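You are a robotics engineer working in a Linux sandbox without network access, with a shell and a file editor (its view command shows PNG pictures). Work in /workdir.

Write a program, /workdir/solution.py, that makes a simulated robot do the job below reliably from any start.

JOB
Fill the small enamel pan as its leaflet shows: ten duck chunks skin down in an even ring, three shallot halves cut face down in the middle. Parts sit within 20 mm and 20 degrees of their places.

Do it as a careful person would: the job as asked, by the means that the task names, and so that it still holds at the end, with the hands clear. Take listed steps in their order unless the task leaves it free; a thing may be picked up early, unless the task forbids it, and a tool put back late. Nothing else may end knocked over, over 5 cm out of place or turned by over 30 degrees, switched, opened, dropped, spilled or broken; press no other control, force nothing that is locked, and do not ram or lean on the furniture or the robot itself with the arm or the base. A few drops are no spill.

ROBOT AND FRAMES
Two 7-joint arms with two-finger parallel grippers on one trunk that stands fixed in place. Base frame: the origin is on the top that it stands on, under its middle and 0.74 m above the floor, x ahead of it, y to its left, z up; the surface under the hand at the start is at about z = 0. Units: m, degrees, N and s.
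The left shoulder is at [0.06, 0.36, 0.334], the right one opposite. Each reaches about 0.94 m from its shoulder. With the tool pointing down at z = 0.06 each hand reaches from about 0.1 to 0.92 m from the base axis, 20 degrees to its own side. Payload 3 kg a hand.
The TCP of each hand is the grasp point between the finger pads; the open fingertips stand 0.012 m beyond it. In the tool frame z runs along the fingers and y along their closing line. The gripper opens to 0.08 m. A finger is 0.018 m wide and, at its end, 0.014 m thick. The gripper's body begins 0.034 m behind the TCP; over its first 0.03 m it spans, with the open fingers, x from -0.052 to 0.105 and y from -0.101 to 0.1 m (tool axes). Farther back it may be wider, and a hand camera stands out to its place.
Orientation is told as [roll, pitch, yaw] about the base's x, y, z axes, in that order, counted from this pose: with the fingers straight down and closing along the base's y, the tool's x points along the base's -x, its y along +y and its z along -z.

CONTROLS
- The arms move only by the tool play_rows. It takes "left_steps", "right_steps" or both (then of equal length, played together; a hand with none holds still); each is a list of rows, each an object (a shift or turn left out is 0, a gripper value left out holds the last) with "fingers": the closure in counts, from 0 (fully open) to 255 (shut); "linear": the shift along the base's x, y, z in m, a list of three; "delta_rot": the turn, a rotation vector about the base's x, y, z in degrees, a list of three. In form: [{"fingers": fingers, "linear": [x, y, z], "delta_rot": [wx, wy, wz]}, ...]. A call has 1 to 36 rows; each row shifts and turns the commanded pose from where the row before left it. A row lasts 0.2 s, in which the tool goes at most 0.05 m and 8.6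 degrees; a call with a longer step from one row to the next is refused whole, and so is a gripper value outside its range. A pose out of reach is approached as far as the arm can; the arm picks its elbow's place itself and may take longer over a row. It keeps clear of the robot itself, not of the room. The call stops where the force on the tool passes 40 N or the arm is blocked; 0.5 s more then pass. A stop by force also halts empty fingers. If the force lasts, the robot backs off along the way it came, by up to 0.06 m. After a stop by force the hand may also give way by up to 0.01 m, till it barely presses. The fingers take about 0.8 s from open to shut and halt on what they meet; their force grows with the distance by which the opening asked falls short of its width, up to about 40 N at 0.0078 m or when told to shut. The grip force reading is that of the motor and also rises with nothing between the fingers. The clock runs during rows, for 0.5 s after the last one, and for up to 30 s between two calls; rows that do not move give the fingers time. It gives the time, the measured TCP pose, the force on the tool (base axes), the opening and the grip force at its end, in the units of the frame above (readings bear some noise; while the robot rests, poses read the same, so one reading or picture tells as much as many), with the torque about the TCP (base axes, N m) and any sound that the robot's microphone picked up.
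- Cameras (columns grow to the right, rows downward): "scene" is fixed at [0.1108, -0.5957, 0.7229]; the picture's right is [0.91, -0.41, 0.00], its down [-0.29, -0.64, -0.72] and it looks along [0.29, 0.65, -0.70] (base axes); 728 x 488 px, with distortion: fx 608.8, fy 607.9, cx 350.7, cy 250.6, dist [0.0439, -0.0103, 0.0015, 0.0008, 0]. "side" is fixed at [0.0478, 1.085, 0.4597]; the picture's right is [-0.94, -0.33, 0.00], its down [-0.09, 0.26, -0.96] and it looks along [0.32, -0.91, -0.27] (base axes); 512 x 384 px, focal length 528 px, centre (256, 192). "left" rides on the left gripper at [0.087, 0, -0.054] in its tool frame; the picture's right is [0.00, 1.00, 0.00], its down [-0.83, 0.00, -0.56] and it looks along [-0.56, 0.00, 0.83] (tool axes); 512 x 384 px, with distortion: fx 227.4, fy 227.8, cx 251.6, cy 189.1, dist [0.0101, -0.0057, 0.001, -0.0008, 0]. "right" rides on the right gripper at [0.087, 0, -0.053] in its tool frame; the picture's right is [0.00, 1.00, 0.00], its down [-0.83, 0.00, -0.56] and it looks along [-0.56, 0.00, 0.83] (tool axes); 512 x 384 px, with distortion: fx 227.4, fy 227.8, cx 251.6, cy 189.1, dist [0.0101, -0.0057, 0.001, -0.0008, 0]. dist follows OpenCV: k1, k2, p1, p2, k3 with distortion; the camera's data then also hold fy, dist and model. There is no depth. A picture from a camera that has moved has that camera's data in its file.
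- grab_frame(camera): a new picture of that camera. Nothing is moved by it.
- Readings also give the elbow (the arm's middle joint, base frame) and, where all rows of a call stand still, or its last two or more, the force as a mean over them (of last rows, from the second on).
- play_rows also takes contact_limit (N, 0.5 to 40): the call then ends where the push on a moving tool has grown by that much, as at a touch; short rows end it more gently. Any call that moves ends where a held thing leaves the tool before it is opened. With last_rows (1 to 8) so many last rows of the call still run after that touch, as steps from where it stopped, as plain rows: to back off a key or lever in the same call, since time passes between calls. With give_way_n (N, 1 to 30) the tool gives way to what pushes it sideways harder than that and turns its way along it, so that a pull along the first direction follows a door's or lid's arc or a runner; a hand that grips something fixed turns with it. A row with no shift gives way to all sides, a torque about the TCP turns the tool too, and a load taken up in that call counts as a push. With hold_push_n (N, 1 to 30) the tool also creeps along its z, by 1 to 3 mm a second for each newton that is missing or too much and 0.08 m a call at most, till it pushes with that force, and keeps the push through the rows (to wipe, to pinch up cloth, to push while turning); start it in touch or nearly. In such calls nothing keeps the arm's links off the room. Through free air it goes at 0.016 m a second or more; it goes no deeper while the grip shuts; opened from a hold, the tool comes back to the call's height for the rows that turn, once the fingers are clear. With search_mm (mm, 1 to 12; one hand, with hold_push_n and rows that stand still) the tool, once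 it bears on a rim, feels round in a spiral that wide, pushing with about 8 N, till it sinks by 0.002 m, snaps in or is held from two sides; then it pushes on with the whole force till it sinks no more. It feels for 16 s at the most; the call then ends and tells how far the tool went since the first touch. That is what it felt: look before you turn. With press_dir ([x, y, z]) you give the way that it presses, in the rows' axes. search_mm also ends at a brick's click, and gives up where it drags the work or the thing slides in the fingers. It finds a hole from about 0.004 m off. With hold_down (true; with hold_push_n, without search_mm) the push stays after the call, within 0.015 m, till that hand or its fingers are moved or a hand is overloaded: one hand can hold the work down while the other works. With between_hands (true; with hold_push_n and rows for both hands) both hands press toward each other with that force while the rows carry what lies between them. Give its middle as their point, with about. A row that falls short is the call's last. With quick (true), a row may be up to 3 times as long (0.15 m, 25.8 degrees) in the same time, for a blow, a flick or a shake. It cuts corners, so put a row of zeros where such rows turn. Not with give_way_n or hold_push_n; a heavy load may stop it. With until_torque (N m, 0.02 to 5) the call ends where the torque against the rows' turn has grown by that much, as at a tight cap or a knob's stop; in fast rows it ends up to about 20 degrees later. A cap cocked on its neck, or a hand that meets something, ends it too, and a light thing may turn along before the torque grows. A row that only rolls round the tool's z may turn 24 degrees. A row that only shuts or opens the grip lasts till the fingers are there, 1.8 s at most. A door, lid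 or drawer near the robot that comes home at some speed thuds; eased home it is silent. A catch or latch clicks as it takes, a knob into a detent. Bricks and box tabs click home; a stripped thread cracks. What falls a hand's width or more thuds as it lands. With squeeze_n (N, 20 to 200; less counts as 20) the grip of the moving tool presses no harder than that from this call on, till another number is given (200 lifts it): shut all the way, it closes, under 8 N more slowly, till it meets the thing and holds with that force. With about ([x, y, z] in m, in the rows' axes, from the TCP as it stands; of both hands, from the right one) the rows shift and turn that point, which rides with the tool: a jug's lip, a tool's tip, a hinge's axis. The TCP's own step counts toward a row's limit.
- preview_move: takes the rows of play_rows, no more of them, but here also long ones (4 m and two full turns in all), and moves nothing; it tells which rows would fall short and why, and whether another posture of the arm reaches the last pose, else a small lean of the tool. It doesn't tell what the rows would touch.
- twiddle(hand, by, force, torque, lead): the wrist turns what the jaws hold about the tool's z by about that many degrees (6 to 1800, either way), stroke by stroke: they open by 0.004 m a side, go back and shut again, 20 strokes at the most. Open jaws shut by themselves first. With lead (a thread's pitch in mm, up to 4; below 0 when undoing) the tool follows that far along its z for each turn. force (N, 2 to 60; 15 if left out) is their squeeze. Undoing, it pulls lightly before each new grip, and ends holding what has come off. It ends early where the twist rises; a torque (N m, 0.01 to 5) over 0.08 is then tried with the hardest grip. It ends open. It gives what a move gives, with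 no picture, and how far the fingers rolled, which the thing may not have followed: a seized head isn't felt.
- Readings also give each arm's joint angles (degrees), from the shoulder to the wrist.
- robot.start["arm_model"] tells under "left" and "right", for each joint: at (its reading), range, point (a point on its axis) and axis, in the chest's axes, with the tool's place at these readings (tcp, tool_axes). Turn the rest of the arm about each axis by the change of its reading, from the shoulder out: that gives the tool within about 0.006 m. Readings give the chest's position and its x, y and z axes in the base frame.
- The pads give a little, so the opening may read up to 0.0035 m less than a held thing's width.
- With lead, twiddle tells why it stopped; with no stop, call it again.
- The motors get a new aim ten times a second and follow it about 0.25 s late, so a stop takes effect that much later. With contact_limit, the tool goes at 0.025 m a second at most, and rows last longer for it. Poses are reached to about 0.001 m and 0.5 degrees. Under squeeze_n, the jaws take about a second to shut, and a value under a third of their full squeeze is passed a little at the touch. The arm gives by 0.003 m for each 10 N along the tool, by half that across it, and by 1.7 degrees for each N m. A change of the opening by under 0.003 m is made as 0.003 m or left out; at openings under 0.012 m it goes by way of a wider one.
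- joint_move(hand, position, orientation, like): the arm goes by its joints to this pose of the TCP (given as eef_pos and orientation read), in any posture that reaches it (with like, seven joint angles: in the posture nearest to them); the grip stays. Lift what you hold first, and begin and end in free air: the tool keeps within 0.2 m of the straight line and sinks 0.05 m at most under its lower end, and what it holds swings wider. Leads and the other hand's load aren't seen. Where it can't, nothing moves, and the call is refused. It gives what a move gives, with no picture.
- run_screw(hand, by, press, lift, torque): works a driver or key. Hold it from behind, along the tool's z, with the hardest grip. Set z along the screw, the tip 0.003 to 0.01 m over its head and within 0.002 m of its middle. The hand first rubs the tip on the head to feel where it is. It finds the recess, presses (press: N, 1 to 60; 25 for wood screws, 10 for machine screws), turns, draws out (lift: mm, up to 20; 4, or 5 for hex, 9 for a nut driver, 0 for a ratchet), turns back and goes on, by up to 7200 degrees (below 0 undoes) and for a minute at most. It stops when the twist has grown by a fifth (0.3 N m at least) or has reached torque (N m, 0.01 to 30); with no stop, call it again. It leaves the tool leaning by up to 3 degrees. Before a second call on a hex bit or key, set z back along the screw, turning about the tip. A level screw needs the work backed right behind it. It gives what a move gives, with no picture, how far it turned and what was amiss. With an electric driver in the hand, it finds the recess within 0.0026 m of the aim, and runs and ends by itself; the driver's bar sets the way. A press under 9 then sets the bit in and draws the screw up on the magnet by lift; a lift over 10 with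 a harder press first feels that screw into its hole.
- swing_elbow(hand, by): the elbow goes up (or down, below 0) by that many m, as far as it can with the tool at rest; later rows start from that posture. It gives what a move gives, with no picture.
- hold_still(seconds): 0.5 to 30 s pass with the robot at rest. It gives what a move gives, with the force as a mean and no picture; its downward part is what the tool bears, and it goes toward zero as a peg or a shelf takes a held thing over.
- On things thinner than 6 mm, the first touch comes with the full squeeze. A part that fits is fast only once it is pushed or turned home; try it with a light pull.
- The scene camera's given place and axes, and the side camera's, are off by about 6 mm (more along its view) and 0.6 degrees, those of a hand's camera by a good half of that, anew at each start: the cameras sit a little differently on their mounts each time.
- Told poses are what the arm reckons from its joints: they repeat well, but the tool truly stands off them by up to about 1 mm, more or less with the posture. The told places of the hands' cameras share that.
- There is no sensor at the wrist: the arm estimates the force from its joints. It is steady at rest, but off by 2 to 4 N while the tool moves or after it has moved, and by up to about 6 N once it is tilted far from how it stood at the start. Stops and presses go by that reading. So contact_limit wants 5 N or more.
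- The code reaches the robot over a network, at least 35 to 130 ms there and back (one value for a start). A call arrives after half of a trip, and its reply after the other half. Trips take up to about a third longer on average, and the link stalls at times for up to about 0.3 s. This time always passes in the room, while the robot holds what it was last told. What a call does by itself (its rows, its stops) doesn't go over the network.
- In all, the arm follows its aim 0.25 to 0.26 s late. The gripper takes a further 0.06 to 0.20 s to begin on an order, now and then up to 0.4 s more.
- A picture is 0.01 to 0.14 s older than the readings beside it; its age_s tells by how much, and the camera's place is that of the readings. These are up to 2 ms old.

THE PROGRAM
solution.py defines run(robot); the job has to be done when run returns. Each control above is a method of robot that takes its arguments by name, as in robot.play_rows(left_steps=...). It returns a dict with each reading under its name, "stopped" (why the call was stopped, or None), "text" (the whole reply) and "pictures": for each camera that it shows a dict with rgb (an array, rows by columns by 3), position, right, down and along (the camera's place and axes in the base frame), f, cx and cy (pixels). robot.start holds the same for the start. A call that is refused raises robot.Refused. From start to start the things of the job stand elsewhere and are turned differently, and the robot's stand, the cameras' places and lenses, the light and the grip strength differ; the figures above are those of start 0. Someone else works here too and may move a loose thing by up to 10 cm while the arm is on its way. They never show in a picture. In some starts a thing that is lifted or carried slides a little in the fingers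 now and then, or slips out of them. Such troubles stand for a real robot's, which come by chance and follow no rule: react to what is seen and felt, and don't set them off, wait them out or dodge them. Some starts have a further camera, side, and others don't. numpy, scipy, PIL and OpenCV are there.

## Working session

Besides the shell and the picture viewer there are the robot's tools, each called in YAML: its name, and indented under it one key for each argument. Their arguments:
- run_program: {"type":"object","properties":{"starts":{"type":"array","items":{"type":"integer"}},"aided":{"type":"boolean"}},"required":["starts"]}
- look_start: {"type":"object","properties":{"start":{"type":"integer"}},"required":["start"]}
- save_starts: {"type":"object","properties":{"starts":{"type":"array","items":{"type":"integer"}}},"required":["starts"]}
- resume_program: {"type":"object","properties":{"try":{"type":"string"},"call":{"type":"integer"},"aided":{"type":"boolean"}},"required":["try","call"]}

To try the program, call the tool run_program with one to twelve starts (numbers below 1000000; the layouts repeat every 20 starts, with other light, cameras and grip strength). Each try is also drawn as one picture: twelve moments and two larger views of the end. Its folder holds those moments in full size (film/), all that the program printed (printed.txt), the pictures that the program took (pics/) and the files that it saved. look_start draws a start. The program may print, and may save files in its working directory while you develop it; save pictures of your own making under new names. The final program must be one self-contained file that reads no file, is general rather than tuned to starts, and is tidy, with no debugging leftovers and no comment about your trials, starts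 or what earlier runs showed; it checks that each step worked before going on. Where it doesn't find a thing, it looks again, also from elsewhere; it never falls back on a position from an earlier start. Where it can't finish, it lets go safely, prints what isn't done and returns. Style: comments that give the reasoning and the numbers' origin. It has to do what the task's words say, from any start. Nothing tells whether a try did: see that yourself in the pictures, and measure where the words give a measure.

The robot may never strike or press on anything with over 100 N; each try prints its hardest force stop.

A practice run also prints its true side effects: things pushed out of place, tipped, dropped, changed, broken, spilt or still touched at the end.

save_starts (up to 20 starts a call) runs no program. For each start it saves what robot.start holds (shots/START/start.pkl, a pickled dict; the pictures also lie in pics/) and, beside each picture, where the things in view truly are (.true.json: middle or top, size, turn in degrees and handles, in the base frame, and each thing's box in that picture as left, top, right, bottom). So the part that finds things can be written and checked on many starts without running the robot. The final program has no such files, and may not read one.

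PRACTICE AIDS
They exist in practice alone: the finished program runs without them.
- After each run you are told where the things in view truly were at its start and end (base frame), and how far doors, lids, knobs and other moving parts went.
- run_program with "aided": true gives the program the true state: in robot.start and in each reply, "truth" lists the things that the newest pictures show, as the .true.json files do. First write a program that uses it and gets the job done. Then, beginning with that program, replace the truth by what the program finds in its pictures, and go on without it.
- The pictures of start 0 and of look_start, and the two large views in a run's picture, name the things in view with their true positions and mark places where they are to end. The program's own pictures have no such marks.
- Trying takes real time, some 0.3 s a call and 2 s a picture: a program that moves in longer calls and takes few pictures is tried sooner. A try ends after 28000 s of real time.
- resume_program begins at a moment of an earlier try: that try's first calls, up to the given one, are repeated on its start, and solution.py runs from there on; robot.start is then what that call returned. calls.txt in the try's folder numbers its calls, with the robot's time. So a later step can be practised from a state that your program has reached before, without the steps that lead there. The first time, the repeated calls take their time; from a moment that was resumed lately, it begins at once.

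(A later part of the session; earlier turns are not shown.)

View /tmp/ends028.png

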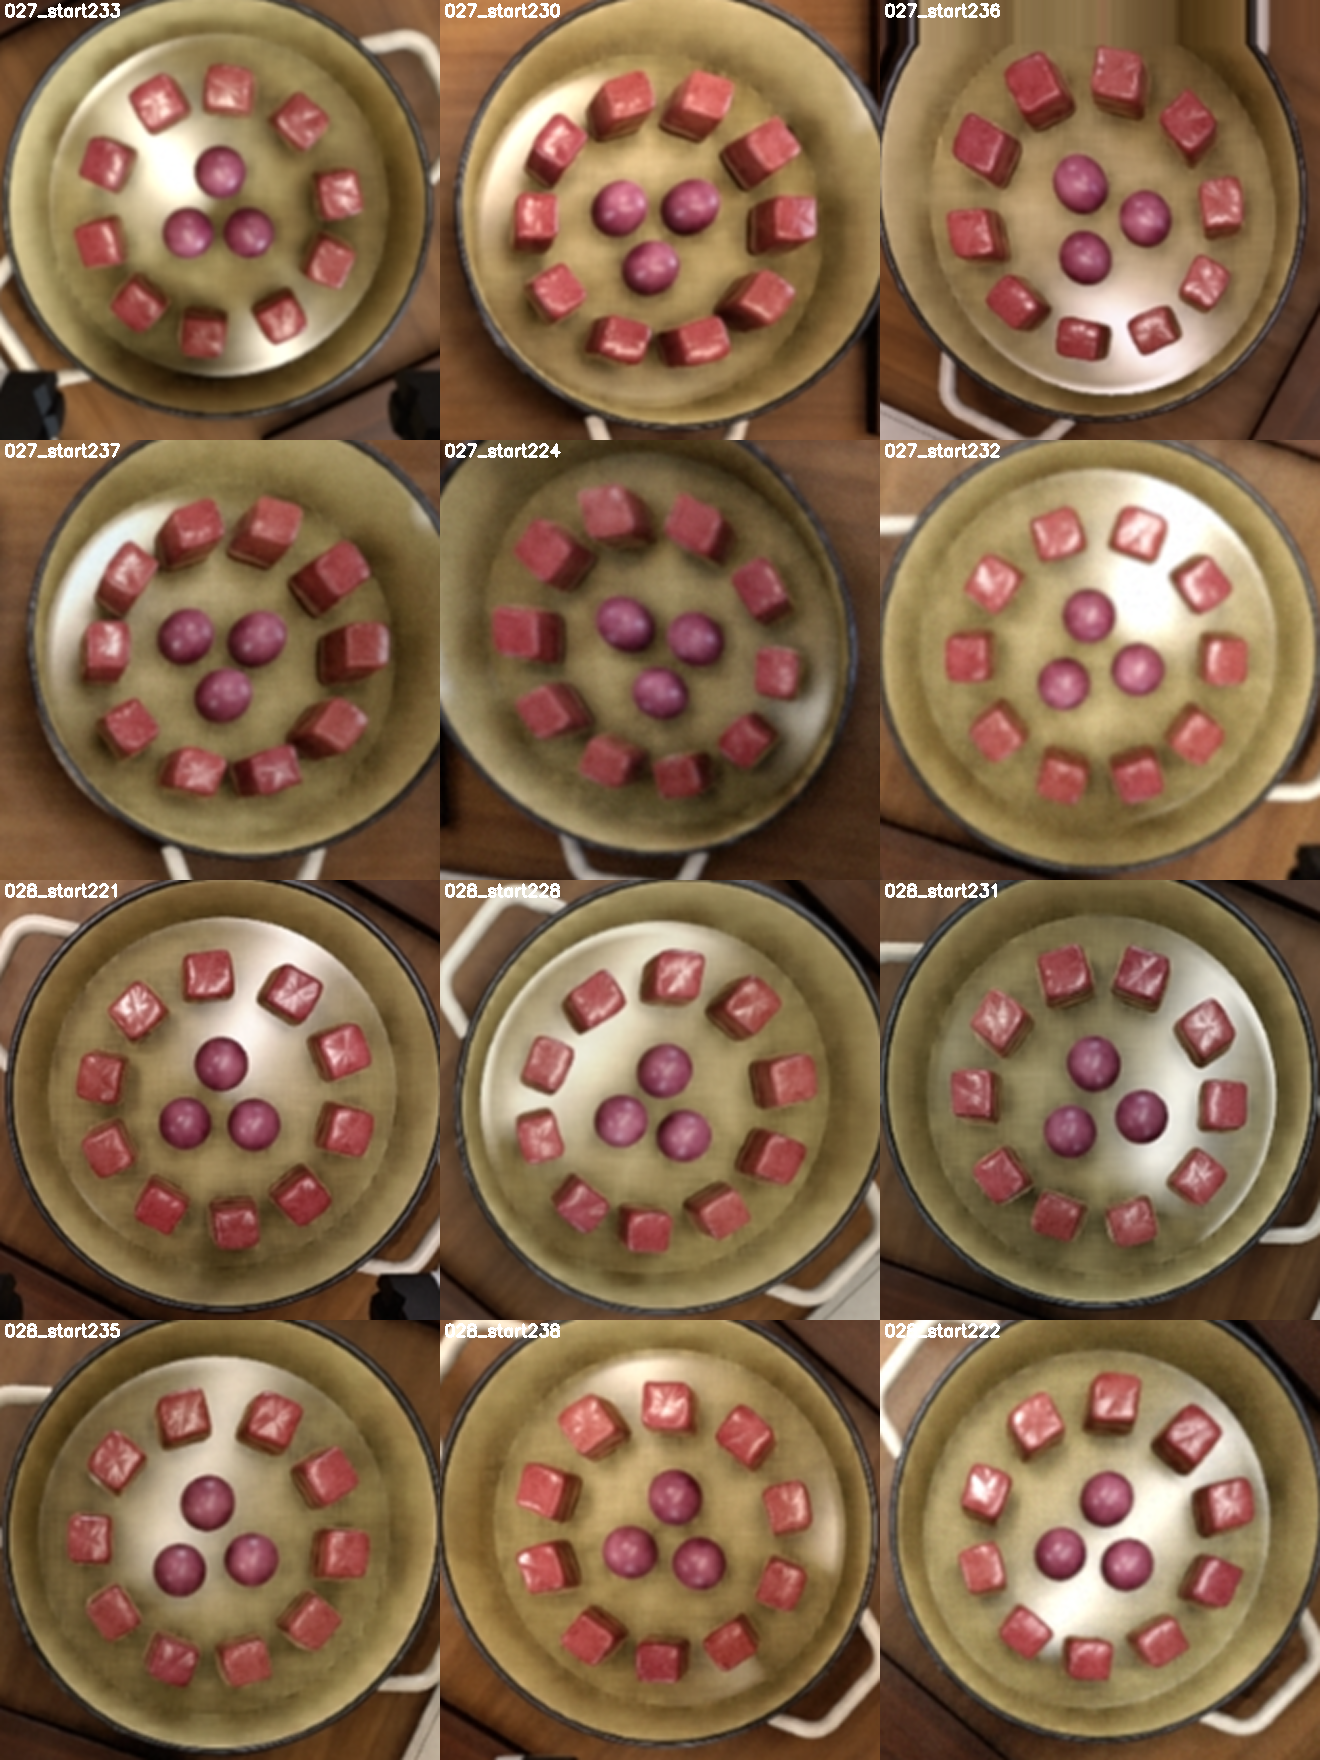

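View /tmp/orderC.png

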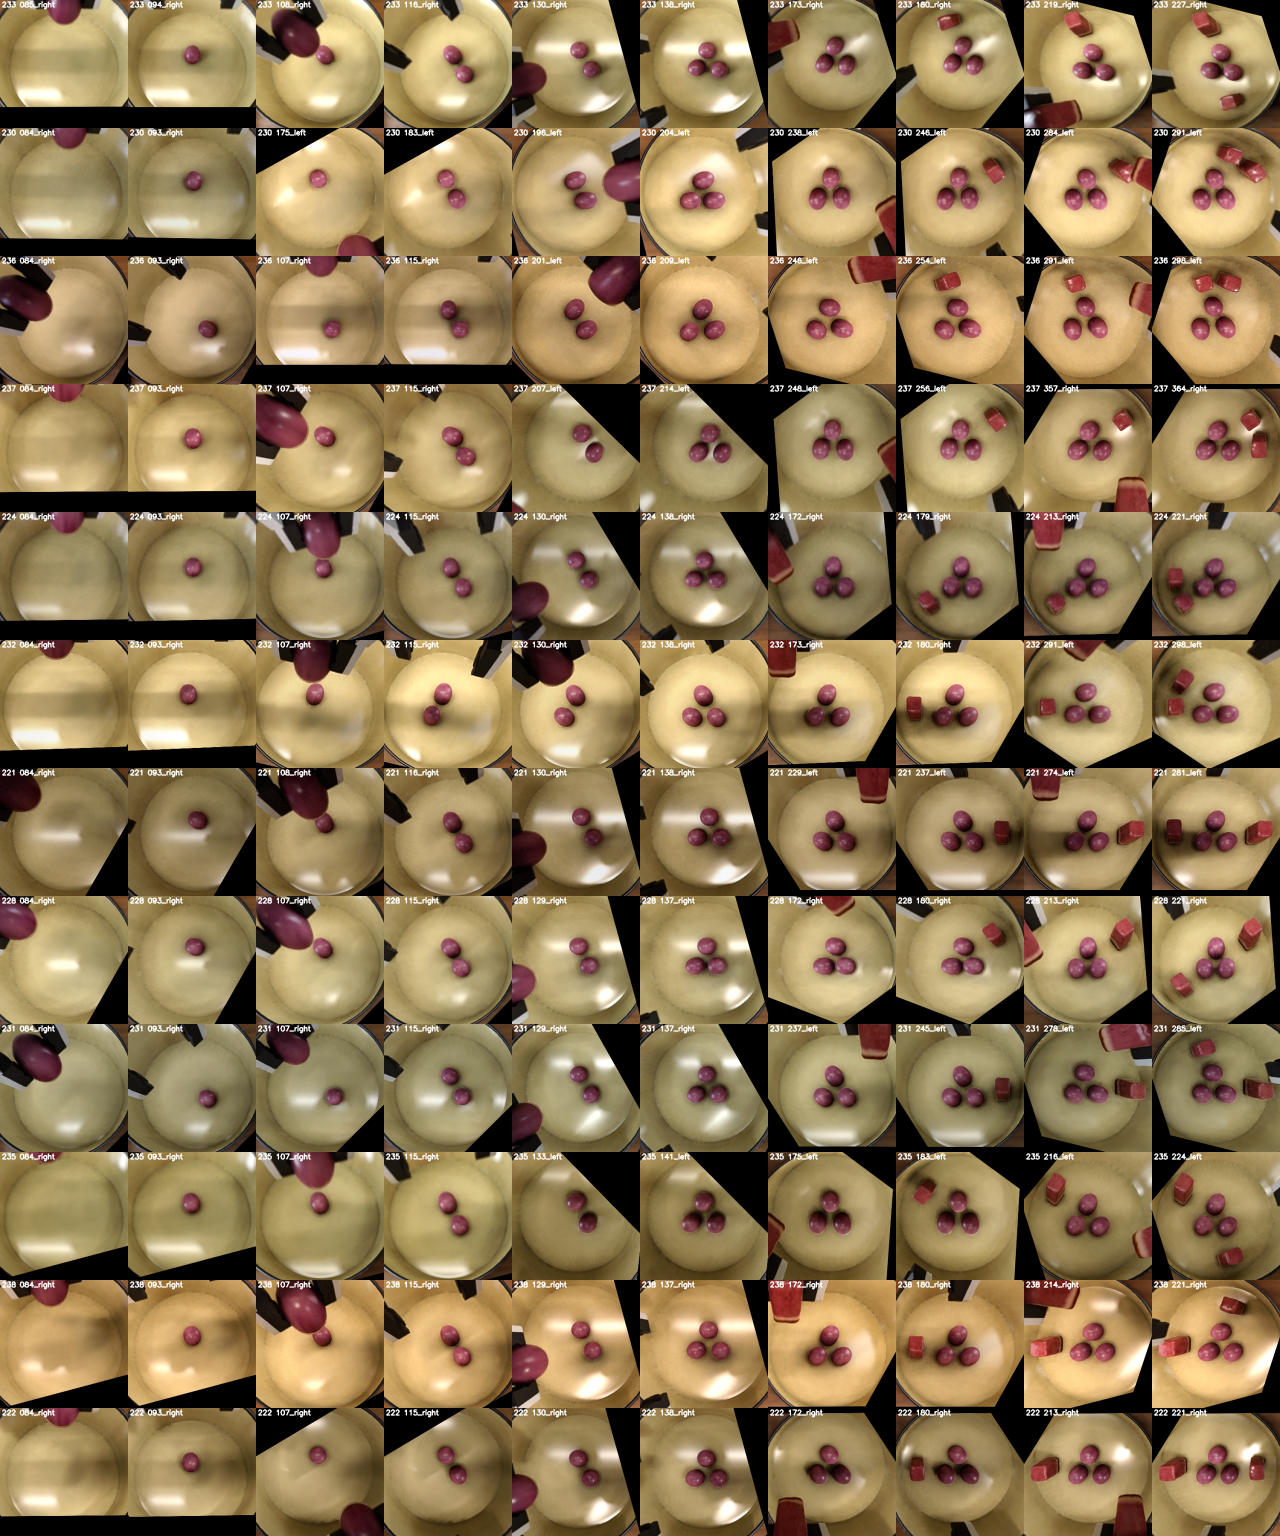

